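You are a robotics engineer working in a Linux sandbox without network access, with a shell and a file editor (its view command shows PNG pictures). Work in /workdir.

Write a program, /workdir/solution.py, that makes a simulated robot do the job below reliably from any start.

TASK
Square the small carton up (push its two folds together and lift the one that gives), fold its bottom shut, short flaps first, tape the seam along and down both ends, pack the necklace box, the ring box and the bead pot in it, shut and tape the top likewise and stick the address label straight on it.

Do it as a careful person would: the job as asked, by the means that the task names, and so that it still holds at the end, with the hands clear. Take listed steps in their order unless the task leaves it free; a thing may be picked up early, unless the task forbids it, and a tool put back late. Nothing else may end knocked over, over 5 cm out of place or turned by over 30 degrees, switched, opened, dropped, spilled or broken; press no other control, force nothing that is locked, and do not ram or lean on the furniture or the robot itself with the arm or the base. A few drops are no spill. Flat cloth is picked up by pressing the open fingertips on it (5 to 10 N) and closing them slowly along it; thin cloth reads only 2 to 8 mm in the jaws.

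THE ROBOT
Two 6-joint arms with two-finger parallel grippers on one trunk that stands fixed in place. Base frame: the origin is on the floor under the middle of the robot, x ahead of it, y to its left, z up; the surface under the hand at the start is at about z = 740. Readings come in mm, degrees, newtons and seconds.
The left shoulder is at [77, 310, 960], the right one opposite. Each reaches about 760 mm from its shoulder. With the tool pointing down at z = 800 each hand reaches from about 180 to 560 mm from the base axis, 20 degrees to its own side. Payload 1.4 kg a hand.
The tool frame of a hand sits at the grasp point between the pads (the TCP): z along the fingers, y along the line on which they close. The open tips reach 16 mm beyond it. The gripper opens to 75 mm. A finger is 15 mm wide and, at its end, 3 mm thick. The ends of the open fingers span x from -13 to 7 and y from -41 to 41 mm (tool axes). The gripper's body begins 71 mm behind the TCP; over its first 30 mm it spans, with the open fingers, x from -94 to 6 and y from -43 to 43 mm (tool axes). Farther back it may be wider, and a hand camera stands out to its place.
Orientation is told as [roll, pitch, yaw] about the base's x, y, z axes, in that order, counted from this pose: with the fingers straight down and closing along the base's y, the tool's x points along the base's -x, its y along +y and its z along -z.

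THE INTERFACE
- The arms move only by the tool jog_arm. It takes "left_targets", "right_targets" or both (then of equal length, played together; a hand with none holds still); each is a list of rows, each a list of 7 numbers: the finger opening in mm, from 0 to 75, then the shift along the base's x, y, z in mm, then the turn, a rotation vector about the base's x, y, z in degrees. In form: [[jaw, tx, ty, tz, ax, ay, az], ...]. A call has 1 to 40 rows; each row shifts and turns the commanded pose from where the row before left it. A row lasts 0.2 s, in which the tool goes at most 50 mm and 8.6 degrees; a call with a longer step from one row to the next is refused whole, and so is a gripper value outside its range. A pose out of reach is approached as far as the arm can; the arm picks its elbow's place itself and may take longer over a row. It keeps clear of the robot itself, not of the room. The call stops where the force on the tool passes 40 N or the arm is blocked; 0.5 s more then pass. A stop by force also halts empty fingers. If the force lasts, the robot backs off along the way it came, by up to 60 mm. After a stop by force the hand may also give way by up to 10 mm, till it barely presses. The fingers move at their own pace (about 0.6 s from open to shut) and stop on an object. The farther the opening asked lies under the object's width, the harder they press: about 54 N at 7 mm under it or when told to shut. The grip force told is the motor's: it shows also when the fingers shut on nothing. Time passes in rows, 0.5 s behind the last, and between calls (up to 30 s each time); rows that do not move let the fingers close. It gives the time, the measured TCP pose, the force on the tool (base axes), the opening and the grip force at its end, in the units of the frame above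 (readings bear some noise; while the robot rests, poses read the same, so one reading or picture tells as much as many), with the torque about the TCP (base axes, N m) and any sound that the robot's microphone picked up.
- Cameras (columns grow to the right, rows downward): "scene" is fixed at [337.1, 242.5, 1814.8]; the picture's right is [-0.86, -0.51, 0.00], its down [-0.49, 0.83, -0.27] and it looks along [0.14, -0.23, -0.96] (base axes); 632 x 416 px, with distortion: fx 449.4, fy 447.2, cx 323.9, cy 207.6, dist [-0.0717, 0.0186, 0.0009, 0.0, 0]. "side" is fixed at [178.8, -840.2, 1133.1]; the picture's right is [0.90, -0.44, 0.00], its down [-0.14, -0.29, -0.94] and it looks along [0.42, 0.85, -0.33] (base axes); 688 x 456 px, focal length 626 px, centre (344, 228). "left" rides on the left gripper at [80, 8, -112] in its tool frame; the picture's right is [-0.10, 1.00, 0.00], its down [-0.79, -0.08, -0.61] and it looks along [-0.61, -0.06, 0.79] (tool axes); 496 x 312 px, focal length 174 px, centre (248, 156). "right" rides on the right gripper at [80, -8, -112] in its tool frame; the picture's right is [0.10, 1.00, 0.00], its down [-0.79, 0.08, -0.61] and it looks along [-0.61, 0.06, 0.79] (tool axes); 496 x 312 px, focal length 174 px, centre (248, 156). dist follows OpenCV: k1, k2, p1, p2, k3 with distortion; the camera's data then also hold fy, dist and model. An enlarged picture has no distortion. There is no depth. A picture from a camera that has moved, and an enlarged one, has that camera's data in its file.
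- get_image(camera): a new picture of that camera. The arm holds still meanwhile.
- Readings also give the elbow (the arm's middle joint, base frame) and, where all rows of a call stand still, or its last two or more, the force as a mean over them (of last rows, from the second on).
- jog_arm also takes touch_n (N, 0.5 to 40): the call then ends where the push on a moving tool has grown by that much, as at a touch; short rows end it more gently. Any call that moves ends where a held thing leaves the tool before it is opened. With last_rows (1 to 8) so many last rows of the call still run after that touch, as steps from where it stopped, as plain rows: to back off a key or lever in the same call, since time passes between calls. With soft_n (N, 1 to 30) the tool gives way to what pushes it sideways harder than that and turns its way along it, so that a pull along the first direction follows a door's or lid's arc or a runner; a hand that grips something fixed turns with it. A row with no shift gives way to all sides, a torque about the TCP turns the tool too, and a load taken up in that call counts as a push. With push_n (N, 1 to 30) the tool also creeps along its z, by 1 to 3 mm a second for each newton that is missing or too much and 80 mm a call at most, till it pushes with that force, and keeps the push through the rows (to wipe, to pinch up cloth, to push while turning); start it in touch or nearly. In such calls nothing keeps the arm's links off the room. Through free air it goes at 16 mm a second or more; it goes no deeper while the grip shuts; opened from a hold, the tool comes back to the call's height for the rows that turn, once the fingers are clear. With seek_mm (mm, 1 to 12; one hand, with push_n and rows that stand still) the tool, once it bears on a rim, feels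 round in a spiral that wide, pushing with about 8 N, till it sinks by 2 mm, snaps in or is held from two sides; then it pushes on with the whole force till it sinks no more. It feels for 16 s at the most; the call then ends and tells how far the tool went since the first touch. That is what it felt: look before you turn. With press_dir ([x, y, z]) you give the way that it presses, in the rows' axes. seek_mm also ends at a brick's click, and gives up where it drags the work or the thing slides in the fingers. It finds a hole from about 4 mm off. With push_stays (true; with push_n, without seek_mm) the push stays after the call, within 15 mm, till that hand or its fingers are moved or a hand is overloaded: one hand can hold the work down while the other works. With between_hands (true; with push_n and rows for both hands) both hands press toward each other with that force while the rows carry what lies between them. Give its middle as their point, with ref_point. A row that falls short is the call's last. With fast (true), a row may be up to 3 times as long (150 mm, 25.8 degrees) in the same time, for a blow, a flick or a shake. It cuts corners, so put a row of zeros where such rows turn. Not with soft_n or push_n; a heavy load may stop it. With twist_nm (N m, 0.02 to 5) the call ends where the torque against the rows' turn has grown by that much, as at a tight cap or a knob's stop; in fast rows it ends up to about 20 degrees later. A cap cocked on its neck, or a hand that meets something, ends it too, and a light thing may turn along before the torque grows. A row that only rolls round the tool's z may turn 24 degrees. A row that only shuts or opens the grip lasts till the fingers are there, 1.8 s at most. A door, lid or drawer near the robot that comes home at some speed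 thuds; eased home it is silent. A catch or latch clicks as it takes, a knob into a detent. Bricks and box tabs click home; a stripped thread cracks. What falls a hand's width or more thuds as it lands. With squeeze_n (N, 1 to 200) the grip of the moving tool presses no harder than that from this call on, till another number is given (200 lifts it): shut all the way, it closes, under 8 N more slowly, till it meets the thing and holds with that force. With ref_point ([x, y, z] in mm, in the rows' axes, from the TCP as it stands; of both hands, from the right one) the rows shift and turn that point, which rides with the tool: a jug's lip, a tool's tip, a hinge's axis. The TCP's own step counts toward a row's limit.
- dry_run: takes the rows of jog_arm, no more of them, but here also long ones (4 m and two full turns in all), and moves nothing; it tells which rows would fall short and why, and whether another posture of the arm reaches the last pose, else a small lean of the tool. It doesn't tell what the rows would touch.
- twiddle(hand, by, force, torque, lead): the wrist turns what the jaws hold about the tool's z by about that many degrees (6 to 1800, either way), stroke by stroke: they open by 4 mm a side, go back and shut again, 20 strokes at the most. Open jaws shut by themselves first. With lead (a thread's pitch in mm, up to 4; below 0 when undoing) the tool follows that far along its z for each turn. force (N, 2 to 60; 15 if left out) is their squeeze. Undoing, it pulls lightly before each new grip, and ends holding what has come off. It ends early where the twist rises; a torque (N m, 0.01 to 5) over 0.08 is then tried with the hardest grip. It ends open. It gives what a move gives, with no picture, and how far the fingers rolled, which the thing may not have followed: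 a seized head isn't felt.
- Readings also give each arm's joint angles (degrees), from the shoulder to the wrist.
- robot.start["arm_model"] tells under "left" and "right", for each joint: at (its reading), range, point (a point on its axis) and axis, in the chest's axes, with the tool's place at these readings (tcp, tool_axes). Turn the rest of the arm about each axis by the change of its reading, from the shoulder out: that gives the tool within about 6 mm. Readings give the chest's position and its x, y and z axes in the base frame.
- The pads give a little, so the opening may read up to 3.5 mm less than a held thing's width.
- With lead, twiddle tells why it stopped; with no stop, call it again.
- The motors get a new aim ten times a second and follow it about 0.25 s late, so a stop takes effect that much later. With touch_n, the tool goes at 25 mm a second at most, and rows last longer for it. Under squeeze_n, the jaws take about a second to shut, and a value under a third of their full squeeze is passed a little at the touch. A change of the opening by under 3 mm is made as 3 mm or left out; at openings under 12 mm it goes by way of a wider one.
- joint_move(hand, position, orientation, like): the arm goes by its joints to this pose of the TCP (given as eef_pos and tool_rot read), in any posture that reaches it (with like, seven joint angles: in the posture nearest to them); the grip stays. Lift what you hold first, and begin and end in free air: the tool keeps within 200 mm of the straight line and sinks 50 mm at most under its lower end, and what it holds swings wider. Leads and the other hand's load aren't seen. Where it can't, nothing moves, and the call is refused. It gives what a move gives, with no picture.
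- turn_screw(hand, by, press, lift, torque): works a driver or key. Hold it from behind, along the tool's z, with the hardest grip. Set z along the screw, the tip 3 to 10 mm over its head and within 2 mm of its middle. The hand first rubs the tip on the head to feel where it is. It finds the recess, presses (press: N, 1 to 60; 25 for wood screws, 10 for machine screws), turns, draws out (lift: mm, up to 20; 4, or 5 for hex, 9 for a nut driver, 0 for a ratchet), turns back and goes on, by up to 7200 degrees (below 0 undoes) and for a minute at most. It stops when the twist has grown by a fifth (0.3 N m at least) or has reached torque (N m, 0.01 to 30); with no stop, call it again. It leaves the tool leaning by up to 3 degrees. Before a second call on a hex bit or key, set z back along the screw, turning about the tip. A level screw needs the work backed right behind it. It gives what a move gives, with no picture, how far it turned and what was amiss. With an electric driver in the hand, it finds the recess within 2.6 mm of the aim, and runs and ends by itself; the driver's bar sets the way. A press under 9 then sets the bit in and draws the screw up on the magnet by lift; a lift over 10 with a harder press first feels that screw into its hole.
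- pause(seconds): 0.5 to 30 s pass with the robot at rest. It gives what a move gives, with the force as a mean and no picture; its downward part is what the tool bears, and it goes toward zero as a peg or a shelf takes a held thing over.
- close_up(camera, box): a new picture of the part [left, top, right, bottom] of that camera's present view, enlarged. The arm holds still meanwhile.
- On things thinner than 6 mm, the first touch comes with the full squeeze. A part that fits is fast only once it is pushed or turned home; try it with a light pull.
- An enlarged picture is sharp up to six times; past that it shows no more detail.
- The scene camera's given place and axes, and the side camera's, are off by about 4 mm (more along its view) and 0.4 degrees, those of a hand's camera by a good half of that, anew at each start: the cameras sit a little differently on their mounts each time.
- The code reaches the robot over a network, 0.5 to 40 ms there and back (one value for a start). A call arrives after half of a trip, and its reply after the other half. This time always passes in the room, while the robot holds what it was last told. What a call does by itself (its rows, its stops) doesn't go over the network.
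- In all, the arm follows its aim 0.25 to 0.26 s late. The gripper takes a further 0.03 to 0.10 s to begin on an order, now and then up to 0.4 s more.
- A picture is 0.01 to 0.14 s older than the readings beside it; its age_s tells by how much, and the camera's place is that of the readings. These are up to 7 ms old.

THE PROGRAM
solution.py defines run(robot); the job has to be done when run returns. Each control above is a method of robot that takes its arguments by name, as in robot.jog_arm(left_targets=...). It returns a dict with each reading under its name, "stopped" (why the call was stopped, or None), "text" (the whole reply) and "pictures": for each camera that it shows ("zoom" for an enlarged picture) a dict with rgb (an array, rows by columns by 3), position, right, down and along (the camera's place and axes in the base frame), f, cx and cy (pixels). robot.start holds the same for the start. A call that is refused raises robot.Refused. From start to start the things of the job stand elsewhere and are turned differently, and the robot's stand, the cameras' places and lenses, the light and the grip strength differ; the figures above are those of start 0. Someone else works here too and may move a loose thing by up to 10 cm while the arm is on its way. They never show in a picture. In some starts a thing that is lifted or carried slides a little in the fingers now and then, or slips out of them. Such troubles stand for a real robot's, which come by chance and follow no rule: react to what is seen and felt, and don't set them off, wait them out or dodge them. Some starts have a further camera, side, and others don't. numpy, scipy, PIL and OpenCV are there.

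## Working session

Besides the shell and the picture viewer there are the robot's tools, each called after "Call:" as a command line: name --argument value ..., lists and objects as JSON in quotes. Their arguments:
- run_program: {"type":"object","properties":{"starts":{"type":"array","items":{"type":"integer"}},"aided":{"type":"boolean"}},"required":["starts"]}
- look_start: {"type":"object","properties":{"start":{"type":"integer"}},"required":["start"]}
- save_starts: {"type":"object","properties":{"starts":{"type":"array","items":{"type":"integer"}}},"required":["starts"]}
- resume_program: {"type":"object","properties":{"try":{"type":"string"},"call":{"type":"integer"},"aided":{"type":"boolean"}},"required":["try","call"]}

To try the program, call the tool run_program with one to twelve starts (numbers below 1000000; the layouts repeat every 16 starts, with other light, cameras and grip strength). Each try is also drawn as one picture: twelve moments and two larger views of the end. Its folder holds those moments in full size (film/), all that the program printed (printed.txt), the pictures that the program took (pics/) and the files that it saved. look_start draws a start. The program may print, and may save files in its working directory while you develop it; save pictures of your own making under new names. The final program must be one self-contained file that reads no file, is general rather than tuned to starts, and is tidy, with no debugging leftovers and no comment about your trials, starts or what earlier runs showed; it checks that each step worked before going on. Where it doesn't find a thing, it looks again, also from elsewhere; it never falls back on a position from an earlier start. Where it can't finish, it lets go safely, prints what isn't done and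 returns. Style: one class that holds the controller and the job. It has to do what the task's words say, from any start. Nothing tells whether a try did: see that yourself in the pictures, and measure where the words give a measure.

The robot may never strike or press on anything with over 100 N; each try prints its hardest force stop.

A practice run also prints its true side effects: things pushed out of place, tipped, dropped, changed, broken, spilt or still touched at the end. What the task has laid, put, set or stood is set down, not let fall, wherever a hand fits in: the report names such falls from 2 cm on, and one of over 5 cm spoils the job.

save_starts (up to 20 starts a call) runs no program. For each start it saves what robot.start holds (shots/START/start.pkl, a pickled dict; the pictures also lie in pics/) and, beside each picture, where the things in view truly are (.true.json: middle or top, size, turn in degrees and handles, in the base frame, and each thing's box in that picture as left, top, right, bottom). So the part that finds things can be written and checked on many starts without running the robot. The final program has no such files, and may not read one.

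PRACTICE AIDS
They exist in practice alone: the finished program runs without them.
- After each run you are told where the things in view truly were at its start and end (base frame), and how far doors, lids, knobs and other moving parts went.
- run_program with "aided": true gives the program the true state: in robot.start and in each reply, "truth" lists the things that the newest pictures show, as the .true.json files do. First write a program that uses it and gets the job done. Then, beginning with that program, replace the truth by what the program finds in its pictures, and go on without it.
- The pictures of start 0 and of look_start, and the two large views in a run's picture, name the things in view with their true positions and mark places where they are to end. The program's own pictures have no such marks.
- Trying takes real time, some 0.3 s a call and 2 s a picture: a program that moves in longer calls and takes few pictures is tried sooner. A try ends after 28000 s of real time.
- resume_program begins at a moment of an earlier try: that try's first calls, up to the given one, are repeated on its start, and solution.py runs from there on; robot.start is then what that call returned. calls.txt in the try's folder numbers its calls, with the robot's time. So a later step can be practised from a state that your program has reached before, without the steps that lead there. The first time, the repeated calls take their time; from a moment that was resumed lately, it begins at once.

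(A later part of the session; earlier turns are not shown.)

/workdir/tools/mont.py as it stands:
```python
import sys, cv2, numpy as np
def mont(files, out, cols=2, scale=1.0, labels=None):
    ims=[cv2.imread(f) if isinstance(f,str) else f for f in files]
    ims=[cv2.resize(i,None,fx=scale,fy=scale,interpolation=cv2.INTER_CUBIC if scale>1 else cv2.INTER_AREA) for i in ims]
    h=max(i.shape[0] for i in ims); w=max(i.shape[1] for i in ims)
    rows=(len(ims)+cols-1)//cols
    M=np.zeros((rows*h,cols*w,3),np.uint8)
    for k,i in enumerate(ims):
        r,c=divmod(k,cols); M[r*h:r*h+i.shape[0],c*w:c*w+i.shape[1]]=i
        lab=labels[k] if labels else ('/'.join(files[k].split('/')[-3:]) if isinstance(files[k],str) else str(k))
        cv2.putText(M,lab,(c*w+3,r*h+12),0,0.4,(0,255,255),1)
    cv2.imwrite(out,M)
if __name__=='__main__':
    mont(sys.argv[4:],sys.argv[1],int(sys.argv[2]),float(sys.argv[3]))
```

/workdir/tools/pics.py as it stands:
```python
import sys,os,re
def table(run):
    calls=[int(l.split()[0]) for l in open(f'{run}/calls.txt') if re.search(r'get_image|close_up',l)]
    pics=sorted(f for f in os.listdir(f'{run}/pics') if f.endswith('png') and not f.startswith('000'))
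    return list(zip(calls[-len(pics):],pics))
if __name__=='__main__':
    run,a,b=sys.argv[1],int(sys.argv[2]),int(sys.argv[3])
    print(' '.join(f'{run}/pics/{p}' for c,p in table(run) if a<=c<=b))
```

Call:
run_program --starts '[30,32,35,36,40,47,49,50,53,59]' --aided true

```text
start 30: the program ran to its end; ended at 747 s after 295 calls; force stops 0; side effects: none; picture: runs/106_start30/film.png
truly, at the start (base frame, mm): small carton middle [424.0, -192.0, 742.0], turned -79.0 degrees; necklace box middle [420.0, 10.0, 753.0], turned -94.0 degrees; small carton inside top [380.0, -200.0, 813.0], turned -79.0 degrees; ring box middle [277.0, -38.0, 758.0], turned -146.0 degrees; bead pot middle [398.0, 134.0, 767.0], turned 72.0 degrees; address label middle [538.0, 30.0, 815.0], turned -90.0 degrees; small carton front bottom flap middle [339.0, -208.0, 742.0], turned to 0.0 degrees (shut 90.0, open 0.0); small carton left bottom flap middle [337.0, -178.0, 748.0], turned to 0.0 degrees (shut 90.0, open 0.0); small carton back bottom flap middle [365.0, -345.0, 751.0], turned to 0.0 degrees (shut 90.0, open 0.0); small carton right bottom flap middle [375.0, -374.0, 744.0], turned to -0.0 degrees (shut 90.0, open 0.0); small carton left wall middle [418.0, -162.0, 748.0], turned to 2.0 degrees (shut 90.0, open 0.0); small carton back wall middle [450.0, -329.0, 751.0], turned to 178.0 degrees (shut 90.0, open 0.0); small carton right wall middle [456.0, -359.0, 744.0], turned to 2.0 degrees (shut 90.0, open 0.0); small carton left top flap middle [499.0, -147.0, 748.0], turned to 0.0 degrees (shut 90.0, open 0.0); small carton front top flap middle [509.0, -176.0, 742.0], turned to 0.0 degrees (shut 90.0, open 0.0); small carton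 back top flap middle [535.0, -313.0, 751.0], turned to 0.0 degrees (shut 90.0, open 0.0)
truly, at the end (base frame, mm): small carton middle [410.0, 3.0, 885.0], turned -71.0 degrees; necklace box middle [465.0, 182.0, 753.0], turned -49.0 degrees; small carton inside top [452.0, 17.0, 814.0], turned -71.0 degrees; ring box middle [306.0, 110.0, 758.0], turned -99.0 degrees; bead pot middle [397.0, 135.0, 767.0], turned 71.0 degrees; address label middle [538.0, 31.0, 815.0], turned -90.0 degrees; red tape gun middle [449.0, -603.0, 769.0], turned 21.0 degrees
truly, parts that move: small carton front bottom flap turns from 90 (shut) to 0 (open) degrees: 0 at the start, 0 to 90.3 on the way, 90.3 at the end; small carton left bottom flap turns from 90 (shut) to 0 (open) degrees: 0 at the start, 0 to 135.5 on the way, 90 at the end; small carton back bottom flap turns from 90 (shut) to 0 (open) degrees: 0 at the start, -18.9 to 90.3 on the way, 90.3 at the end; small carton right bottom flap turns from 90 (shut) to 0 (open) degrees: -0 at the start, -0.1 to 132.1 on the way, 90 at the end; small carton left wall turns from 90 (shut) to 0 (open) degrees: 2 at the start, 2 to 135 on the way, 89 at the end; small carton back wall turns from 90 (shut) to 0 (open) degrees: 178 at the start, 45 to 178 on the way, 91 at the end; small carton right wall turns from 90 (shut) to 0 (open) degrees: 2 at the start, 2 to 135 on the way, 89 at the end; small carton left top flap turns from 90 (shut) to 0 (open) degrees: 0 at the start, 0 to 8.2 on the way, 1.2 at the end
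trouble: the carton has been moved
trouble: the carton has been moved
trouble: the carton has been moved
Not done: slide the carton to where it can roll the carton over, and all that follows it.

start 32: the program ran to its end; ended at 1041 s after 382 calls; force stops 0; side effects: none; picture: runs/106_start32/film.png
truly, at the start (base frame, mm): small carton middle [552.0, -164.0, 742.0], turned -96.0 degrees; necklace box middle [378.0, 56.0, 753.0], turned 81.0 degrees; small carton inside top [508.0, -159.0, 813.0], turned -96.0 degrees; ring box middle [292.0, 49.0, 758.0], turned 53.0 degrees; bead pot middle [315.0, 266.0, 767.0], turned 86.0 degrees; address label middle [554.0, 98.0, 815.0], turned -69.0 degrees; small carton front bottom flap middle [466.0, -155.0, 742.0], turned to 0.0 degrees (shut 90.0, open 0.0); small carton back bottom flap middle [451.0, -294.0, 751.0], turned to 0.0 degrees (shut 90.0, open 0.0); label feeder middle [589.0, 111.0, 777.0], turned -69.0 degrees; small carton left bottom flap middle [473.0, -125.0, 748.0], turned to 0.0 degrees (shut 90.0, open 0.0); small carton right bottom flap middle [452.0, -324.0, 744.0], turned to -0.0 degrees (shut 90.0, open 0.0); small carton back wall middle [537.0, -303.0, 751.0], turned to 178.0 degrees (shut 90.0, open 0.0); small carton left wall middle [555.0, -134.0, 748.0], turned to 2.0 degrees (shut 90.0, open 0.0); small carton left top flap middle [637.0, -143.0, 748.0], turned to 0.0 degrees (shut 90.0, open 0.0); red tape gun middle [449.0, -513.0, 769.0], turned 5.0 degrees; small carton front top flap middle [638.0, -174.0, 742.0], turned to 0.0 degrees (shut 90.0, open 0.0)
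truly, at the end (base frame, mm): small carton middle [229.0, -14.0, 812.0], turned 95.0 degrees; necklace box middle [392.0, 185.0, 753.0], turned 81.0 degrees; small carton inside top [299.0, 2.0, 768.0], turned 95.0 degrees; ring box middle [300.0, 103.0, 758.0], turned 11.0 degrees; bead pot middle [315.0, 266.0, 767.0], turned 86.0 degrees; address label middle [554.0, 98.0, 815.0], turned -69.0 degrees; red tape gun middle [442.0, -492.0, 769.0], turned 30.0 degrees; small carton left top flap middle [311.0, -124.0, 871.0], turned to -1.3 degrees (shut 90.0, open 0.0)
truly, parts that move: small carton front bottom flap turns from 90 (shut) to 0 (open) degrees: 0 at the start, -1.4 to 90.3 on the way, 90.2 at the end; small carton back bottom flap turns from 90 (shut) to 0 (open) degrees: 0 at the start, -19.7 to 90.3 on the way, 90.2 at the end; small carton left bottom flap turns from 90 (shut) to 0 (open) degrees: 0 at the start, 0 to 135.4 on the way, 89.8 at the end; small carton right bottom flap turns from 90 (shut) to 0 (open) degrees: -0 at the start, -0 to 123.8 on the way, 89.8 at the end; small carton back wall turns from 90 (shut) to 0 (open) degrees: 178 at the start, 45 to 178 on the way, 90.6 at the end; small carton left wall turns from 90 (shut) to 0 (open) degrees: 2 at the start, 2 to 135 on the way, 89.4 at the end; small carton left top flap turns from 90 (shut) to 0 (open) degrees: 0 at the start, -3.2 to 3.1 on the way, -1.3 at the end; small carton front top flap turns from 90 (shut) to 0 (open) degrees: 0 at the start, 0 to 1.9 on the way, 1.4 at the end
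trouble: the carton has been moved
trouble: the left arm can't reach its goal
trouble: the left arm can't reach its goal
trouble: the left arm can't reach its goal
Not done: stand the carton with its top up, and all that follows it.

start 35: the program ran to its end; ended at 1402 s after 589 calls; force stops 0; side effects: none; picture: runs/106_start35/film.png
truly, at the start (base frame, mm): small carton middle [449.0, -176.0, 742.0], turned 13.0 degrees; necklace box middle [453.0, 86.0, 753.0], turned -86.0 degrees; small carton inside top [459.0, -220.0, 813.0], turned 13.0 degrees; ring box middle [375.0, 43.0, 758.0], turned -52.0 degrees; bead pot middle [376.0, 126.0, 767.0], turned 144.0 degrees; address label middle [629.0, 96.0, 815.0], turned -112.0 degrees; small carton left top flap middle [401.0, -103.0, 748.0], turned to 0.0 degrees (shut 90.0, open 0.0); small carton left wall middle [420.0, -183.0, 748.0], turned to 2.0 degrees (shut 90.0, open 0.0); small carton front top flap middle [429.0, -92.0, 742.0], turned to 0.0 degrees (shut 90.0, open 0.0); small carton left bottom flap middle [438.0, -263.0, 748.0], turned to 0.0 degrees (shut 90.0, open 0.0); small carton front bottom flap middle [468.0, -260.0, 742.0], turned to 0.0 degrees (shut 90.0, open 0.0); small carton back top flap middle [566.0, -61.0, 751.0], turned to 0.0 degrees (shut 90.0, open 0.0); label feeder middle [664.0, 82.0, 777.0], turned -112.0 degrees; small carton back wall middle [585.0, -145.0, 751.0], turned to 178.0 degrees (shut 90.0, open 0.0); small carton back bottom flap middle [605.0, -229.0, 751.0], turned to 0.0 degrees (shut 90.0, open 0.0); small carton right bottom flap middle [633.0, -218.0, 744.0], turned to -0.0 degrees (shut 90.0, open 0.0)
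truly, at the end (base frame, mm): small carton middle [482.0, -56.0, 792.0], turned -37.0 degrees; necklace box middle [457.0, -82.0, 760.0], turned -38.0 degrees; small carton inside top [438.0, -113.0, 748.0], turned -37.0 degrees; ring box middle [456.0, -155.0, 765.0], turned -37.0 degrees; bead pot middle [407.0, -122.0, 774.0], turned -67.0 degrees; address label middle [462.0, -82.0, 845.0], turned -128.0 degrees; red tape gun middle [502.0, -514.0, 769.0], turned 5.0 degrees
truly, parts that move: small carton left top flap turns from 90 (shut) to 0 (open) degrees: 0 at the start, -1.6 to 118.7 on the way, 90 at the end; small carton left wall turns from 90 (shut) to 0 (open) degrees: 2 at the start, 2 to 135 on the way, 89.2 at the end; small carton front top flap turns from 90 (shut) to 0 (open) degrees: 0 at the start, -20.4 to 90.3 on the way, 90.3 at the end; small carton left bottom flap turns from 90 (shut) to 0 (open) degrees: 0 at the start, 0 to 136.3 on the way, 89.7 at the end; small carton front bottom flap turns from 90 (shut) to 0 (open) degrees: 0 at the start, -1.2 to 90.3 on the way, 90 at the end; small carton back top flap turns from 90 (shut) to 0 (open) degrees: 0 at the start, 0 to 90.3 on the way, 90.2 at the end; small carton back wall turns from 90 (shut) to 0 (open) degrees: 178 at the start, 45 to 178 on the way, 90.8 at the end; small carton back bottom flap turns from 90 (shut) to 0 (open) degrees: 0 at the start, -25 to 90.3 on the way, 90 at the end
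The carton is packed, taped and labelled.

start 36: the program ran to its end; ended at 1551 s after 616 calls; force stops 0; side effects: none; picture: runs/106_start36/film.png
truly, at the start (base frame, mm): small carton middle [475.0, -249.0, 742.0], turned 0.0 degrees; necklace box middle [431.0, 43.0, 753.0], turned 179.0 degrees; small carton inside top [475.0, -293.0, 813.0], turned 0.0 degrees; ring box middle [463.0, -61.0, 758.0], turned 178.0 degrees; bead pot middle [521.0, 140.0, 767.0], turned 166.0 degrees; address label middle [617.0, 81.0, 815.0], turned -78.0 degrees; small carton left wall middle [445.0, -249.0, 748.0], turned to 2.0 degrees (shut 90.0, open 0.0); small carton left bottom flap middle [444.0, -331.0, 748.0], turned to 0.0 degrees (shut 90.0, open 0.0); small carton left top flap middle [445.0, -166.0, 748.0], turned to 0.0 degrees (shut 90.0, open 0.0); small carton front bottom flap middle [475.0, -335.0, 742.0], turned to 0.0 degrees (shut 90.0, open 0.0); small carton front top flap middle [475.0, -162.0, 742.0], turned to 0.0 degrees (shut 90.0, open 0.0); small carton back wall middle [615.0, -249.0, 751.0], turned to 178.0 degrees (shut 90.0, open 0.0); red tape gun middle [499.0, -513.0, 769.0], turned 5.0 degrees; small carton back bottom flap middle [614.0, -335.0, 751.0], turned to 0.0 degrees (shut 90.0, open 0.0); small carton back top flap middle [615.0, -163.0, 751.0], turned to 0.0 degrees (shut 90.0, open 0.0); small carton right bottom flap middle [645.0, -331.0, 744.0], turned to -0.0 degrees (shut 90.0, open 0.0)
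truly, at the end (base frame, mm): small carton middle [490.0, -49.0, 792.0], turned -36.0 degrees; necklace box middle [465.0, -76.0, 760.0], turned 145.0 degrees; small carton inside top [448.0, -107.0, 748.0], turned -36.0 degrees; ring box middle [470.0, -150.0, 765.0], turned 143.0 degrees; bead pot middle [423.0, -119.0, 773.0], turned -25.0 degrees; address label middle [467.0, -76.0, 845.0], turned -127.0 degrees; red tape gun middle [499.0, -515.0, 769.0], turned 5.0 degrees
truly, parts that move: small carton left wall turns from 90 (shut) to 0 (open) degrees: 2 at the start, 2 to 135 on the way, 89.7 at the end; small carton left bottom flap turns from 90 (shut) to 0 (open) degrees: 0 at the start, 0 to 137.6 on the way, 89.7 at the end; small carton left top flap turns from 90 (shut) to 0 (open) degrees: 0 at the start, -1.8 to 133.5 on the way, 90 at the end; small carton front bottom flap turns from 90 (shut) to 0 (open) degrees: 0 at the start, -1.3 to 90.3 on the way, 90 at the end; small carton front top flap turns from 90 (shut) to 0 (open) degrees: 0 at the start, -21.4 to 90.3 on the way, 90.3 at the end; small carton back wall turns from 90 (shut) to 0 (open) degrees: 178 at the start, 45 to 178 on the way, 90.3 at the end; small carton back bottom flap turns from 90 (shut) to 0 (open) degrees: 0 at the start, -20.6 to 90.3 on the way, 90 at the end; small carton back top flap turns from 90 (shut) to 0 (open) degrees: 0 at the start, -0.2 to 90.3 on the way, 90.2 at the end
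trouble: the bead pot can't be gripped
The carton is packed, taped and labelled.

start 40: the program ran to its end; ended at 1352 s after 574 calls; force stops 0; side effects: none; picture: runs/106_start40/film.png
truly, at the start (base frame, mm): necklace box middle [443.0, 192.0, 753.0], turned -17.0 degrees; small carton inside top [430.0, -180.0, 813.0], turned -90.0 degrees; ring box middle [603.0, -40.0, 758.0], turned 40.0 degrees; bead pot middle [419.0, 3.0, 767.0], turned -1.0 degrees; address label middle [588.0, 80.0, 815.0], turned -90.0 degrees; small carton back bottom flap middle [389.0, -320.0, 751.0], turned to 0.0 degrees (shut 90.0, open 0.0); small carton front bottom flap middle [389.0, -180.0, 742.0], turned to 0.0 degrees (shut 90.0, open 0.0); small carton right bottom flap middle [392.0, -350.0, 744.0], turned to -0.0 degrees (shut 90.0, open 0.0); small carton left bottom flap middle [393.0, -150.0, 748.0], turned to 0.0 degrees (shut 90.0, open 0.0); small carton back wall middle [475.0, -320.0, 751.0], turned to 178.0 degrees (shut 90.0, open 0.0); small carton right wall middle [475.0, -350.0, 744.0], turned to 2.0 degrees (shut 90.0, open 0.0); small carton left wall middle [475.0, -150.0, 748.0], turned to 2.0 degrees (shut 90.0, open 0.0); small carton back top flap middle [561.0, -320.0, 751.0], turned to 0.0 degrees (shut 90.0, open 0.0); small carton front top flap middle [561.0, -180.0, 742.0], turned to 0.0 degrees (shut 90.0, open 0.0); small carton left top flap middle [557.0, -150.0, 748.0], turned to 0.0 degrees (shut 90.0, open 0.0); red tape gun middle [498.0, -563.0, 769.0], turned 5.0 degrees
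truly, at the end (base frame, mm): small carton middle [483.0, -51.0, 792.0], turned -36.0 degrees; necklace box middle [456.0, -75.0, 760.0], turned -40.0 degrees; small carton inside top [441.0, -109.0, 748.0], turned -36.0 degrees; ring box middle [458.0, -149.0, 765.0], turned 53.0 degrees; bead pot middle [412.0, -119.0, 773.0], turned 13.0 degrees; address label middle [459.0, -80.0, 845.0], turned -127.0 degrees; red tape gun middle [506.0, -563.0, 769.0], turned 5.0 degrees
truly, parts that move: small carton back bottom flap turns from 90 (shut) to 0 (open) degrees: 0 at the start, -19.7 to 90 on the way, 90 at the end; small carton front bottom flap turns from 90 (shut) to 0 (open) degrees: 0 at the start, -1.1 to 90.3 on the way, 90 at the end; small carton right bottom flap turns from 90 (shut) to 0 (open) degrees: -0 at the start, -0 to 124.9 on the way, 89.7 at the end; small carton left bottom flap turns from 90 (shut) to 0 (open) degrees: 0 at the start, 0 to 138.1 on the way, 89.7 at the end; small carton back wall turns from 90 (shut) to 0 (open) degrees: 178 at the start, 45 to 178 on the way, 90.2 at the end; small carton right wall turns from 90 (shut) to 0 (open) degrees: 2 at the start, 2 to 135 on the way, 89.8 at the end; small carton left wall turns from 90 (shut) to 0 (open) degrees: 2 at the start, 2 to 135 on the way, 89.8 at the end; small carton back top flap turns from 90 (shut) to 0 (open) degrees: 0 at the start, -0.2 to 90.3 on the way, 90.1 at the end
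The carton is packed, taped and labelled.

start 47: the program ran to its end; ended at 755 s after 304 calls; force stops 0; side effects: none; picture: runs/106_start47/film.png
truly, at the start (base frame, mm): small carton middle [413.0, -93.0, 742.0], turned -92.0 degrees; necklace box middle [471.0, 102.0, 753.0], turned -90.0 degrees; small carton inside top [369.0, -91.0, 813.0], turned -92.0 degrees; ring box middle [585.0, 39.0, 758.0], turned 108.0 degrees; bead pot middle [316.0, 65.0, 767.0], turned 53.0 degrees; address label middle [586.0, 186.0, 815.0], turned -79.0 degrees; small carton left bottom flap middle [332.0, -60.0, 748.0], turned to 0.0 degrees (shut 90.0, open 0.0); small carton front bottom flap middle [327.0, -90.0, 742.0], turned to 0.0 degrees (shut 90.0, open 0.0); small carton back bottom flap middle [322.0, -229.0, 751.0], turned to 0.0 degrees (shut 90.0, open 0.0); small carton right bottom flap middle [325.0, -260.0, 744.0], turned to -0.0 degrees (shut 90.0, open 0.0); small carton left wall middle [414.0, -62.0, 748.0], turned to 2.0 degrees (shut 90.0, open 0.0); small carton back wall middle [409.0, -232.0, 751.0], turned to 178.0 degrees (shut 90.0, open 0.0); small carton right wall middle [408.0, -263.0, 744.0], turned to 2.0 degrees (shut 90.0, open 0.0); small carton left top flap middle [497.0, -65.0, 748.0], turned to 0.0 degrees (shut 90.0, open 0.0); small carton front top flap middle [500.0, -96.0, 742.0], turned to 0.0 degrees (shut 90.0, open 0.0); small carton back top flap middle [495.0, -235.0, 751.0], turned to 0.0 degrees (shut 90.0, open 0.0)
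truly, at the end (base frame, mm): small carton middle [756.0, 56.0, 792.0], turned -74.0 degrees; necklace box middle [463.0, 181.0, 753.0], turned -90.0 degrees; small carton inside top [687.0, 37.0, 748.0], turned -74.0 degrees; ring box middle [365.0, 126.0, 758.0], turned 108.0 degrees; bead pot middle [315.0, 65.0, 767.0], turned 53.0 degrees; address label middle [586.0, 186.0, 815.0], turned -79.0 degrees; red tape gun middle [487.0, -440.0, 769.0], turned 35.0 degrees
truly, parts that move: small carton left bottom flap turns from 90 (shut) to 0 (open) degrees: 0 at the start, 0 to 138 on the way, 89.9 at the end; small carton front bottom flap turns from 90 (shut) to 0 (open) degrees: 0 at the start, 0 to 90.3 on the way, 90.2 at the end; small carton back bottom flap turns from 90 (shut) to 0 (open) degrees: 0 at the start, -21.2 to 90.3 on the way, 90.2 at the end; small carton right bottom flap turns from 90 (shut) to 0 (open) degrees: -0 at the start, -0 to 137 on the way, 89.9 at the end; small carton left wall turns from 90 (shut) to 0 (open) degrees: 2 at the start, 2 to 135 on the way, 89.8 at the end; small carton back wall turns from 90 (shut) to 0 (open) degrees: 178 at the start, 45 to 178 on the way, 90.2 at the end; small carton right wall turns from 90 (shut) to 0 (open) degrees: 2 at the start, 2 to 135 on the way, 89.8 at the end; small carton left top flap turns from 90 (shut) to 0 (open) degrees: 0 at the start, -2.6 to 0 on the way, -1.2 at the end
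trouble: the flap wasn't caught
trouble: the flap wasn't caught
trouble: the flap wasn't caught
trouble: the carton isn't seen in any state that it should be in
trouble: the carton isn't seen in any state that it should be in
Not done: stand the carton with its top up, and all that follows it.

start 49: the program ran to its end; ended at 710 s after 319 calls; force stops 0; side effects: none; picture: runs/106_start49/film.png
truly, at the start (base frame, mm): small carton middle [483.0, -184.0, 742.0], turned -76.0 degrees; necklace box middle [617.0, 108.0, 753.0], turned 135.0 degrees; small carton inside top [440.0, -195.0, 813.0], turned -76.0 degrees; ring box middle [410.0, -26.0, 758.0], turned -113.0 degrees; bead pot middle [414.0, 57.0, 767.0], turned -9.0 degrees; address label middle [680.0, -91.0, 815.0], turned -58.0 degrees; small carton front bottom flap middle [399.0, -205.0, 742.0], turned to 0.0 degrees (shut 90.0, open 0.0); small carton left bottom flap middle [396.0, -175.0, 748.0], turned to 0.0 degrees (shut 90.0, open 0.0); small carton back bottom flap middle [434.0, -341.0, 751.0], turned to 0.0 degrees (shut 90.0, open 0.0); small carton right bottom flap middle [445.0, -369.0, 744.0], turned to -0.0 degrees (shut 90.0, open 0.0); small carton left wall middle [476.0, -155.0, 748.0], turned to 2.0 degrees (shut 90.0, open 0.0); small carton back wall middle [517.0, -319.0, 751.0], turned to 178.0 degrees (shut 90.0, open 0.0); small carton right wall middle [525.0, -349.0, 744.0], turned to 2.0 degrees (shut 90.0, open 0.0); small carton left top flap middle [556.0, -134.0, 748.0], turned to 0.0 degrees (shut 90.0, open 0.0); small carton front top flap middle [567.0, -163.0, 742.0], turned to 0.0 degrees (shut 90.0, open 0.0); small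 carton back top flap middle [601.0, -298.0, 751.0], turned to 0.0 degrees (shut 90.0, open 0.0)
truly, at the end (base frame, mm): small carton middle [390.0, -165.0, 861.0], turned -37.0 degrees; necklace box middle [617.0, 108.0, 753.0], turned 135.0 degrees; small carton inside top [433.0, -107.0, 906.0], turned -37.0 degrees; ring box middle [488.0, 138.0, 758.0], turned -162.0 degrees; bead pot middle [390.0, 137.0, 767.0], turned -9.0 degrees; address label middle [680.0, -91.0, 815.0], turned -58.0 degrees; red tape gun middle [548.0, -613.0, 769.0], turned 5.0 degrees; small carton front bottom flap middle [403.0, -146.0, 939.0], turned to 40.8 degrees (shut 90.0, open 0.0)
truly, parts that move: small carton front bottom flap turns from 90 (shut) to 0 (open) degrees: 0 at the start, 0 to 83 on the way, 40.8 at the end; small carton left bottom flap turns from 90 (shut) to 0 (open) degrees: 0 at the start, 0 to 138.9 on the way, 87.2 at the end; small carton back bottom flap turns from 90 (shut) to 0 (open) degrees: 0 at the start, -18.7 to 83.4 on the way, 36.9 at the end; small carton right bottom flap turns from 90 (shut) to 0 (open) degrees: -0 at the start, -0 to 123.2 on the way, 86.8 at the end; small carton left wall turns from 90 (shut) to 0 (open) degrees: 2 at the start, 2 to 135 on the way, 88.7 at the end; small carton back wall turns from 90 (shut) to 0 (open) degrees: 178 at the start, 45 to 178 on the way, 91.3 at the end; small carton right wall turns from 90 (shut) to 0 (open) degrees: 2 at the start, 2 to 135 on the way, 88.7 at the end; small carton left top flap turns from 90 (shut) to 0 (open) degrees: 0 at the start, 0 to 0 on the way, -0 at the end
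trouble: the tape gun can't be gripped
trouble: the tape gun can't be gripped
trouble: the tape gun can't be gripped
trouble: the tape gun can't be gripped
Not done: tape the bottom, and all that follows it.

start 50: the program ran to its end; ended at 1348 s after 553 calls; force stops 0; side effects: none; picture: runs/106_start50/film.png
truly, at the start (base frame, mm): small carton middle [438.0, -122.0, 742.0], turned -90.0 degrees; necklace box middle [497.0, 101.0, 753.0], turned 110.0 degrees; small carton inside top [394.0, -122.0, 813.0], turned -90.0 degrees; ring box middle [560.0, 265.0, 758.0], turned 19.0 degrees; bead pot middle [370.0, 194.0, 767.0], turned -110.0 degrees; address label middle [660.0, 131.0, 815.0], turned -120.0 degrees; small carton left bottom flap middle [356.0, -91.0, 748.0], turned to 0.0 degrees (shut 90.0, open 0.0); small carton front bottom flap middle [352.0, -122.0, 742.0], turned to 0.0 degrees (shut 90.0, open 0.0); small carton left wall middle [439.0, -92.0, 748.0], turned to 2.0 degrees (shut 90.0, open 0.0); small carton back bottom flap middle [351.0, -261.0, 751.0], turned to 0.0 degrees (shut 90.0, open 0.0); small carton right bottom flap middle [355.0, -292.0, 744.0], turned to -0.0 degrees (shut 90.0, open 0.0); small carton back wall middle [437.0, -262.0, 751.0], turned to 178.0 degrees (shut 90.0, open 0.0); small carton left top flap middle [521.0, -93.0, 748.0], turned to 0.0 degrees (shut 90.0, open 0.0); small carton right wall middle [437.0, -293.0, 744.0], turned to 2.0 degrees (shut 90.0, open 0.0); small carton front top flap middle [525.0, -123.0, 742.0], turned to 0.0 degrees (shut 90.0, open 0.0); small carton back top flap middle [524.0, -263.0, 751.0], turned to 0.0 degrees (shut 90.0,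 open 0.0)
truly, at the end (base frame, mm): small carton middle [488.0, -49.0, 792.0], turned -38.0 degrees; necklace box middle [463.0, -73.0, 760.0], turned -39.0 degrees; small carton inside top [444.0, -106.0, 748.0], turned -38.0 degrees; ring box middle [460.0, -145.0, 765.0], turned -39.0 degrees; bead pot middle [419.0, -116.0, 773.0], turned -90.0 degrees; address label middle [466.0, -78.0, 845.0], turned -129.0 degrees; red tape gun middle [551.0, -511.0, 769.0], turned 5.0 degrees
truly, parts that move: small carton left bottom flap turns from 90 (shut) to 0 (open) degrees: 0 at the start, 0 to 135.9 on the way, 89.7 at the end; small carton front bottom flap turns from 90 (shut) to 0 (open) degrees: 0 at the start, 0 to 90.3 on the way, 90 at the end; small carton left wall turns from 90 (shut) to 0 (open) degrees: 2 at the start, 2 to 135 on the way, 89.9 at the end; small carton back bottom flap turns from 90 (shut) to 0 (open) degrees: 0 at the start, -22.7 to 90.3 on the way, 90 at the end; small carton right bottom flap turns from 90 (shut) to 0 (open) degrees: -0 at the start, -0 to 125 on the way, 89.7 at the end; small carton back wall turns from 90 (shut) to 0 (open) degrees: 178 at the start, 45 to 178 on the way, 90.1 at the end; small carton left top flap turns from 90 (shut) to 0 (open) degrees: 0 at the start, -6.3 to 132.8 on the way, 90 at the end; small carton right wall turns from 90 (shut) to 0 (open) degrees: 2 at the start, 2 to 135 on the way, 89.9 at the end
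The carton is packed, taped and labelled.

start 53: the program ran to its end; ended at 201 s after 60 calls; force stops 0; side effects: none; picture: runs/106_start53/film.png
truly, at the start (base frame, mm): small carton middle [419.0, -54.0, 742.0], turned -90.0 degrees; necklace box middle [346.0, 379.0, 753.0], turned -2.0 degrees; small carton inside top [374.0, -54.0, 813.0], turned -90.0 degrees; ring box middle [310.0, 113.0, 758.0], turned -62.0 degrees; bead pot middle [350.0, 215.0, 767.0], turned -30.0 degrees; address label middle [458.0, 208.0, 815.0], turned -103.0 degrees; small carton front bottom flap middle [333.0, -54.0, 742.0], turned to 0.0 degrees (shut 90.0, open 0.0); small carton left bottom flap middle [336.0, -24.0, 748.0], turned to 0.0 degrees (shut 90.0, open 0.0); small carton back bottom flap middle [333.0, -194.0, 751.0], turned to 0.0 degrees (shut 90.0, open 0.0); label feeder middle [495.0, 199.0, 777.0], turned -103.0 degrees; small carton left wall middle [419.0, -24.0, 748.0], turned to 2.0 degrees (shut 90.0, open 0.0); small carton back wall middle [419.0, -194.0, 751.0], turned to 178.0 degrees (shut 90.0, open 0.0); small carton right bottom flap middle [337.0, -224.0, 744.0], turned to -0.0 degrees (shut 90.0, open 0.0); small carton right wall middle [419.0, -224.0, 744.0], turned to 2.0 degrees (shut 90.0, open 0.0); small carton left top flap middle [501.0, -24.0, 748.0], turned to 0.0 degrees (shut 90.0, open 0.0); small carton front top flap middle [505.0, -54.0, 742.0], turned to 0.0 degrees (shut 90.0, open 0.0)
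truly, at the end (base frame, mm): necklace box middle [346.0, 379.0, 753.0], turned -2.0 degrees; small carton inside top [374.0, -54.0, 813.0], turned -90.0 degrees; ring box middle [310.0, 113.0, 758.0], turned -62.0 degrees; bead pot middle [350.0, 215.0, 767.0], turned -30.0 degrees; address label middle [458.0, 208.0, 815.0], turned -103.0 degrees; red tape gun middle [449.0, -413.0, 769.0], turned 5.0 degrees; small carton right bottom flap middle [337.0, -224.0, 744.0], turned to -0.0 degrees (shut 90.0, open 0.0); small carton back bottom flap middle [333.0, -194.0, 751.0], turned to 0.0 degrees (shut 90.0, open 0.0); small carton right wall middle [419.0, -224.0, 744.0], turned to 2.0 degrees (shut 90.0, open 0.0)
truly, parts that move: small carton front bottom flap turns from 90 (shut) to 0 (open) degrees: 0 at the start, 0 to 0 on the way, 0 at the end; small carton left bottom flap turns from 90 (shut) to 0 (open) degrees: 0 at the start, 0 to 0 on the way, 0 at the end; small carton back bottom flap turns from 90 (shut) to 0 (open) degrees: 0 at the start, 0 to 0 on the way, 0 at the end; small carton left wall turns from 90 (shut) to 0 (open) degrees: 2 at the start, 2 to 2 on the way, 2 at the end; small carton back wall turns from 90 (shut) to 0 (open) degrees: 178 at the start, 178 to 178 on the way, 178 at the end; small carton right bottom flap turns from 90 (shut) to 0 (open) degrees: -0 at the start, -0 to -0 on the way, -0 at the end; small carton right wall turns from 90 (shut) to 0 (open) degrees: 2 at the start, 2 to 2 on the way, 2 at the end; small carton left top flap turns from 90 (shut) to 0 (open) degrees: 0 at the start, 0 to 0 on the way, 0 at the end
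trouble: there is no room to square the carton up
trouble: there is no room to square the carton up
trouble: there is no room to square the carton up
trouble: there is no room to square the carton up
Not done: square the carton up, and all that follows it.

start 59: the program ran to its end; ended at 1459 s after 608 calls; force stops 0; side effects: none; picture: runs/106_start59/film.png
truly, at the start (base frame, mm): necklace box middle [412.0, 84.0, 753.0], turned 177.0 degrees; small carton inside top [379.0, -292.0, 813.0], turned -63.0 degrees; ring box middle [364.0, -50.0, 758.0], turned 149.0 degrees; bead pot middle [404.0, 209.0, 767.0], turned 14.0 degrees; address label middle [556.0, 36.0, 815.0], turned -127.0 degrees; small carton left bottom flap middle [332.0, -282.0, 748.0], turned to 0.0 degrees (shut 90.0, open 0.0); small carton front bottom flap middle [342.0, -310.0, 742.0], turned to 0.0 degrees (shut 90.0, open 0.0); small carton left wall middle [405.0, -245.0, 748.0], turned to 2.0 degrees (shut 90.0, open 0.0); small carton back bottom flap middle [405.0, -435.0, 751.0], turned to 0.0 degrees (shut 90.0, open 0.0); small carton back wall middle [482.0, -396.0, 751.0], turned to 178.0 degrees (shut 90.0, open 0.0); small carton right bottom flap middle [422.0, -460.0, 744.0], turned to -0.0 degrees (shut 90.0, open 0.0); small carton left top flap middle [479.0, -208.0, 748.0], turned to 0.0 degrees (shut 90.0, open 0.0); small carton front top flap middle [496.0, -233.0, 742.0], turned to 0.0 degrees (shut 90.0, open 0.0); small carton back top flap middle [559.0, -358.0, 751.0], turned to 0.0 degrees (shut 90.0, open 0.0); red tape gun middle [498.0, -563.0, 769.0], turned 5.0 degrees; label feeder middle [587.0, 13.0, 777.0],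 turned -127.0 degrees
truly, at the end (base frame, mm): small carton middle [483.0, -59.0, 792.0], turned -39.0 degrees; necklace box middle [447.0, -75.0, 760.0], turned 143.0 degrees; small carton inside top [438.0, -114.0, 748.0], turned -39.0 degrees; ring box middle [454.0, -157.0, 765.0], turned 140.0 degrees; bead pot middle [409.0, -124.0, 773.0], turned 25.0 degrees; address label middle [459.0, -85.0, 845.0], turned -130.0 degrees; red tape gun middle [504.0, -556.0, 769.0], turned 25.0 degrees
truly, parts that move: small carton left bottom flap turns from 90 (shut) to 0 (open) degrees: 0 at the start, 0 to 134.8 on the way, 89.7 at the end; small carton front bottom flap turns from 90 (shut) to 0 (open) degrees: 0 at the start, -0.1 to 90.3 on the way, 90 at the end; small carton left wall turns from 90 (shut) to 0 (open) degrees: 2 at the start, 2 to 135 on the way, 89.8 at the end; small carton back bottom flap turns from 90 (shut) to 0 (open) degrees: 0 at the start, -31 to 90.3 on the way, 90 at the end; small carton back wall turns from 90 (shut) to 0 (open) degrees: 178 at the start, 45 to 178 on the way, 90.2 at the end; small carton right bottom flap turns from 90 (shut) to 0 (open) degrees: -0 at the start, -0 to 124.3 on the way, 89.7 at the end; small carton left top flap turns from 90 (shut) to 0 (open) degrees: 0 at the start, -6.3 to 132.3 on the way, 90 at the end; small carton front top flap turns from 90 (shut) to 0 (open) degrees: 0 at the start, -21.5 to 90.3 on the way, 90.3 at the end
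The carton is packed, taped and labelled.
```

```bash
cd /workdir && for s in 30 32 47; do echo "== $s"; grep -v 't#' runs/106_start$s/log.txt | grep -vE "^confirm [0-9]{1,2}$|heard: rip$|^seen|^flat|^span|^short|^dragged" | awk '/IK#/{if(!(($1) in s)){s[$1]=1;print};next}{print}' | cut -c1-190 | awk '/tape the bottom$/{p=1} p' | head -40; done
```

```text
== 30
STEP #159 396s slide the carton to where it can tape the bottom
   m#169 0.07 [ 440 -109  -37    0   -2   86   86   39   36    0]  wall 88.6 bot 87 87 41 34 top 1 0 0 1
STEP #170 436s tape the bottom
   !#210 heard: rip, rip
   !#224 heard: snap
   m#236 0.03 [ 440 -113  -37    0   -2   90   90   90   90    0]  wall 89.0 bot 90 90 90 90 top 1 0 1 1
tape [13 12 12 11 11 11 10 11 11 11 10 11 11 11 10 11 11 12 11 12 12 13 13 14 16]
tape [22 24 23 22 22 22 22 22]
tape [15 15 14 13 13 15 14 14]
   m#244 0.03 [ 441 -113  -37    0   -1   90   90   90   90    0]  wall 89.0 bot 90 90 90 90 top 1 0 1 1
STEP #245 600s slide the carton to where it can roll the carton over
   m#255 0.13 [373 -11 -71   0  -1  90  90  90  90   0]  wall 89.0 bot 90 90 90 90 top 1 0 0 1
STEP #256 651s slide the carton to where it can roll the carton over
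confirm 2205
TROUBLE #259 the carton has been moved ['slide:1339', 'carry:1330', 'approach:635', 'confirm:816']
   m#268 0.13 [372 -11 -71   0   0  90  90  90  90   0]  wall 89.0 bot 90 90 90 90 top 1 0 0 1
STEP #269 684s slide the carton to where it can roll the carton over
confirm 1368
TROUBLE #272 the carton has been moved ['slide:1339', 'carry:1330', 'approach:635', 'confirm:816']
   m#281 0.13 [372 -11 -70   0  -1  90  90  90  90   0]  wall 89.0 bot 90 90 90 90 top 1 0 0 1
STEP #282 715s slide the carton to where it can roll the carton over
confirm 2086
TROUBLE #285 the carton has been moved ['slide:1339', 'carry:1330', 'approach:635', 'confirm:816']
   m#294 0.14 [372 -11 -70   0  -3  90  90  90  90   0]  wall 89.0 bot 90 90 90 90 top 1 0 0 1
STEP #295 747s slide the carton to where it can roll the carton over
END cpu 125.86
== 32
STEP #181 461s slide the carton to where it can tape the bottom
   m#191 0.05 [ 443 -106  -37    0   -3   86   86   39   36    0]  wall 88.9 bot 87 86 41 33 top 1 0 0 1
STEP #192 501s tape the bottom
   !#234 heard: rip, rip
   !#246 heard: snap
   m#258 0.02 [ 440 -109  -38    0    0   90   90   90   90    0]  wall 89.5 bot 90 90 90 90 top 1 0 1 1
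tape [12 11 10 11 10 10 10 10 10 11 10 10 10 10 10  9  9  9  9  9  9  9  9  9 10]
tape [19 21 23 21 22 23 21 21]
tape [15 15 15 15 14 14 15 14]
   m#266 0.02 [ 440 -109  -37    0   -2   90   90   90   90    0]  wall 89.5 bot 90 90 90 90 top 1 0 1 1
STEP #267 667s slide the carton to where it can roll the carton over
   m#277 0.02 [ 428 -192  -56    0    1   90   90   90   90    0] [ 429.2 -192.8  -56.2] wall 89.5 bot 90 90 90 90 top 1 0 1 1
STEP #278 714s roll the carton over
   other [ 507.9 -139.9  -54.8    0.    -0.4   90.    90.    90.    90.     0. ] 0.02 against [ 531.6 -116.3  -55.5   90.     5.2   90.    90.    90.    90.     0. ] 0.13
   m#288 0.02 [ 508 -140  -55    0    0   90   90   90   90    0]  wall 89.5 bot 90 90 90 90 top -1 0 1 0
STEP #289 753s slide the carton to where it can roll the carton over
   m#299 0.02 [ 428 -195  -57    0   -1   90   90   90   90    0] [ 428.4 -195.8  -57.8] wall 89.5 bot 90 90 90 90 top -1 0 1 0
STEP #300 790s roll the carton over
   other [ 509.7 -142.8  -55.9    0.    -0.2   90.    90.    90.    90.     0. ] 0.02 against [ 543.3 -135.1  -56.8   90.    -9.7   90.    90.    90.    90.     0. ] 0.13
   m#310 0.02 [ 510 -143  -56    0    0   90   90   90   90    0]  wall 89.5 bot 90 90 90 90 top -1 0 0 1
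STEP #311 828s slide the carton to where it can roll the carton over
   m#321 0.02 [ 437 -195  -54    0    0   90   90   90   90    0] [ 438.2 -195.8  -54. ] wall 89.5 bot 90 90 90 90 top -1 0 1 1
STEP #322 867s roll the carton over
   other [ 516.3 -142.7  -52.     0.    -0.3   90.    90.    90.    90.     0. ] 0.02 against [ 549.9 -131.4  -52.8   90.   -12.1   90.    90.    90.    90.     0. ] 0.13
   m#332 0.02 [ 516 -143  -52    0    0   90   90   90   90    0]  wall 89.4 bot 90 90 90 90 top -2 0 1 1
STEP #333 908s slide the carton to where it can roll the carton over
   m#343 0.02 [ 432 -195  -56    0   -1   90   90   90   90    0] [ 433.1 -195.3  -56.6] wall 89.4 bot 90 90 90 90 top -2 0 2 1
STEP #344 947s roll the carton over
   m#354 0.15 [620 -78 -68  90   8  90  90  90  90   0]  wall 89.4 bot 90 90 90 90 top -1 1 1 1
STEP #355 988s stand the carton with its top up
confirm 3148
TROUBLE #357 the carton has been moved ['stand:1233', 'confirm:816']
   m#363 0.02 [329 -16 -83  90  14  90  90  90  90   0]  wall 89.4 bot 90 90 90 90 top -1 1 1 1
moved ring box [311.4  95.8 -80.5   0. ] 0.04
STEP #364 1016s stand the carton with its top up
TROUBLE #364 the left arm can't reach its goal ['stand:1232', 'travel:593']
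   m#369 0.02 [329 -15 -83  90  15  90  90  90  90   0]  wall 89.4 bot 90 90 90 90 top -1 1 1 1
STEP #370 1024s stand the carton with its top up
TROUBLE #370 the left arm can't reach its goal ['stand:1232', 'travel:593']
   m#375 0.02 [329 -16 -83  90  14  90  90  90  90   0]  wall 89.4 bot 90 90 90 90 top -1 1 1 1
== 47
STEP #156 377s slide the carton to where it can tape the bottom
   m#166 0.05 [ 441 -106  -37    0    3   86   86   39   36    0]  wall 89.4 bot 86 85 41 33 top 0 0 0 1
STEP #167 414s tape the bottom
   !#222 heard: snap
   m#234 0.03 [ 441 -108  -38    0    2   90   90   90   90    0]  wall 89.9 bot 90 90 90 90 top 0 0 1 1
tape [10  7  7  7  7  7  7  7  7  8  8  8  8  8  8  8  8  9  8  8  9  9  9  9 11]
tape [22 22 21 22 20 20 21 20]
tape [15 15 16 15 15 14 13 14]
   m#242 0.03 [ 442 -109  -38    0    2   90   90   90   90    0]  wall 89.9 bot 90 90 90 90 top 0 0 1 1
STEP #243 581s slide the carton to where it can roll the carton over
   m#253 0.03 [ 431 -191  -57    0    4   90   90   90   90    0] [ 431.  -191.   -56.4] wall 89.9 bot 90 90 90 90 top 0 0 1 1
STEP #254 622s roll the carton over
   m#264 0.03 [699  43 -58  90  -9  90  90  90  90   0]  wall 89.8 bot 90 90 90 90 top -1 1 1 1
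STEP #265 661s stand the carton with its top up
TROUBLE #269 the flap wasn't caught ['stand:1237']
   m#277 0.02 [710  51 -61  90 -11  90  90  90  90   0]  wall 89.8 bot 90 90 90 90 top -1 1 1 1
STEP #278 692s stand the carton with its top up
TROUBLE #282 the flap wasn't caught ['stand:1237']
   m#290 0.02 [724  45 -70  90  -5  90  90  90  90   0]  wall 89.8 bot 90 90 90 90 top -1 1 1 1
STEP #291 724s stand the carton with its top up
TROUBLE #295 the flap wasn't caught ['stand:1237']
   m#303 1.00 [724  45 -70  90  -5  90  90  90  90   0]  wall 89.8 bot 90 90 90 90 top -1 1 1 2
TROUBLE #303 the carton isn't seen in any state that it should be in ['review:1742', 'measure:1879', 'measure:1212']
   m#304 1.00 [724  45 -70  90  -5  90  90  90  90   0]  wall 89.8 bot 90 90 90 90 top -1 1 1 2
TROUBLE #304 the carton isn't seen in any state that it should be in ['review:1742', 'measure:1879', 'measure:1212']
END cpu 120.38
```

```bash
cd /workdir && grep -E "^seen|TROUBLE" runs/106_start49/log.txt | tail -12 | cut -c1-150; echo; grep -E "^seen|TROUBLE|^moved" runs/106_start36/log.txt | cut -c1-150; grep -h '^short' runs/106_*/log.txt | awk '{printf "%s%s%s%s%s ", $2,$3,$4,$5,$6}'
```

```text
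seen tape gun [ 437.3 -655.   177.8] 0.59
seen tape gun [ 436.9 -655.3  178.1] 0.59
seen tape gun [ 440.2 -655.3  178.8] 0.58
seen tape gun [ 434.6 -655.6  178.3] 0.59
TROUBLE #277 the tape gun can't be gripped ['tape:1554', 'take_gun:1487', 'turn_gun:1474', 'lift_gun:1462']
seen tape gun [ 438.3 -654.9  177.9] 0.58
seen tape gun [ 437.6 -655.7  178.4] 0.59
seen tape gun [ 438.9 -655.7  178. ] 0.6
seen tape gun [ 442.8 -654.3  177.3] 0.61
seen tape gun [ 438.8 -655.5  176.8] 0.62
seen tape gun [ 441.5 -654.   177.8] 0.59
TROUBLE #313 the tape gun can't be gripped ['tape:1554', 'take_gun:1487', 'turn_gun:1474', 'lift_gun:1462']

seen ring box [458.9 -56.4  -0.7   0. ] 0.13
seen ring box [456.8 -63.5  -2.    0. ] 0.09
seen ring box [461.2 -55.5   0.5   0. ] 0.12
seen ring box [463.1 -53.5   8.3   0. ] 0.12
seen necklace box [426.5  42.5  -1.8   0. ] 0.02
seen necklace box [426.4  41.8  -1.8   0. ] 0.03
seen tape gun [ 486.5 -510.7    4.9] 0.05
seen tape gun [ 487.6 -510.4    4.8] 0.04
seen tape gun [ 480.7 -488.4   34.2] 0.02
seen tape gun [ 481.7 -488.    34.3] 0.02
seen necklace box [380.7 218.8  -1.9   0. ] 0.03
seen necklace box [380.5 219.2  -1.7   0. ] 0.03
seen necklace box [378.5  43.1  -1.4   0. ] 0.05
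seen necklace box [378.5  43.   -1.3   0. ] 0.06
seen ring box [356.9 136.7  -1.7   0. ] 0.1
seen ring box [357.1 136.2  -1.7   0. ] 0.07
seen bead pot [515.9 141.9  -2.5   0. ] 0.37
seen bead pot [515.  140.3   2.4   0. ] 0.38
seen bead pot [514.9 141.2  -5.9   0. ] 0.37
seen bead pot [515.  141.9  11.6   0. ] 0.37
seen bead pot [514.7 141.7 -16.7   0. ] 0.38
seen bead pot [516.8 142.7 -11.1   0. ] 0.37
TROUBLE #385 the bead pot can't be gripped ['pack:1364', 'shift:971', 'pick:945']
seen bead pot [515.5 141.3 -30.    0. ] 0.37
seen bead pot [515.5 142.8 -44.3   0. ] 0.36
seen bead pot [517.  139.6 -31.7   0. ] 0.11
seen bead pot [518.4 141.6 -37.8   0. ] 0.19
seen bead pot [379.1  41.3 -32.7   0. ] 0.11
seen bead pot [379.4  41.8 -39.7   0. ] 0.18
seen tape gun [ 482.3 -489.    34.5] 0.03
seen tape gun [ 482.7 -489.2   34.6] 0.02
seen tape gun [ 481.7 -493.1   35.1] 0.05
seen tape gun [ 483.3 -493.    34.9] 0.05
[-12.6-4.33.] [-14.7-2.-8.5] [-12.-5.83.1] [-13.9-2.7-7.7] [-17.4-0.46.] [-15.6-3.4-5.4] [-11.4-6.30.6] [-0.80.410.2] [-12.6-1.96.1] [-18.3-0.4-11.6] [-13.7-3.83.2] [-9.6-3.-6.8] [-9.9-5.22.2] [-16.8-2.9-10.2] [-6.8-6.4-1.] [-10.4-1.6-7.1] [-11.5-6.10.5] [-17.9-2.1-10.9] [-11.-6.1-0.6] [-19.1-3.8-12.] [-11.2-6.12.5] [-14.60.3-7.7] [-8.7-7.9-2.5] [-8.53.3-4.6] [-11.9-7.8-1.4] [-14.4-2.6-7.7] [-7.8-10.4-3.8] [-9.10.1-4.7] 
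```

```bash
cd /workdir && ls runs/106_start30 runs/106_start30/film | head -40; sed -n '244,258p' runs/106_start30/calls.txt | cut -c1-200; python3 tools/pics.py runs/106_start30 244 256; python3 tools/pics.py runs/106_start47 253 266;  python3 tools/pics.py runs/106_start32 277 290; sed -n '254,266p' runs/106_start47/calls.txt | cut -c1-200
```

```text
runs/106_start30:
calls.txt
film
film.png
log.txt
pics
printed.txt
solution.py
v099.pkl
v110.pkl
v120.pkl
v130.pkl
v145.pkl
v158.pkl
v169.pkl
v236.pkl
v244.pkl
v255.pkl
v268.pkl
v281.pkl
v294.pkl

runs/106_start30/film:
00_0s.png
01_31s.png
02_66s.png
03_104s.png
04_142s.png
05_180s.png
06_247s.png
07_322s.png
08_409s.png
09_512s.png
10_633s.png
11_747s.png
244 599.9 s close_up
245 600.5 s close_up
246 612.6 s jog_arm
247 630.4 s jog_arm
248 630.5 s close_up
249 631.3 s jog_arm
250 633.3 s jog_arm
251 637.5 s jog_arm
252 639.0 s jog_arm
253 645.7 s jog_arm
254 650.6 s jog_arm
255 650.6 s close_up
256 651.2 s close_up
257 662.3 s jog_arm
258 666.6 s jog_arm
runs/106_start30/pics/284_zoom.png runs/106_start30/pics/285_zoom.png runs/106_start30/pics/288_zoom.png runs/106_start30/pics/296_zoom.png runs/106_start30/pics/297_zoom.png
runs/106_start47/pics/293_zoom.png runs/106_start47/pics/294_zoom.png runs/106_start47/pics/297_zoom.png runs/106_start47/pics/305_zoom.png runs/106_start47/pics/306_zoom.png
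runs/106_start32/pics/321_zoom.png runs/106_start32/pics/322_zoom.png runs/106_start32/pics/325_zoom.png runs/106_start32/pics/333_zoom.png runs/106_start32/pics/334_zoom.png
254 622.6 s close_up
255 633.8 s jog_arm
256 640.6 s jog_arm
257 640.6 s close_up
258 641.4 s jog_arm
259 643.8 s jog_arm
260 649.0 s jog_arm
261 650.8 s jog_arm
262 654.7 s jog_arm
263 660.7 s jog_arm
264 660.7 s close_up
265 661.9 s close_up
266 672.1 s jog_arm
```

```bash
cd /workdir && python3 tools/mont.py view/a.png 3 0.6 runs/106_start30/pics/{285,288,296}_zoom.png runs/106_start47/pics/{294,297,305}_zoom.png runs/106_start32/pics/{322,325,333}_zoom.png
```

```text
(no output)
```

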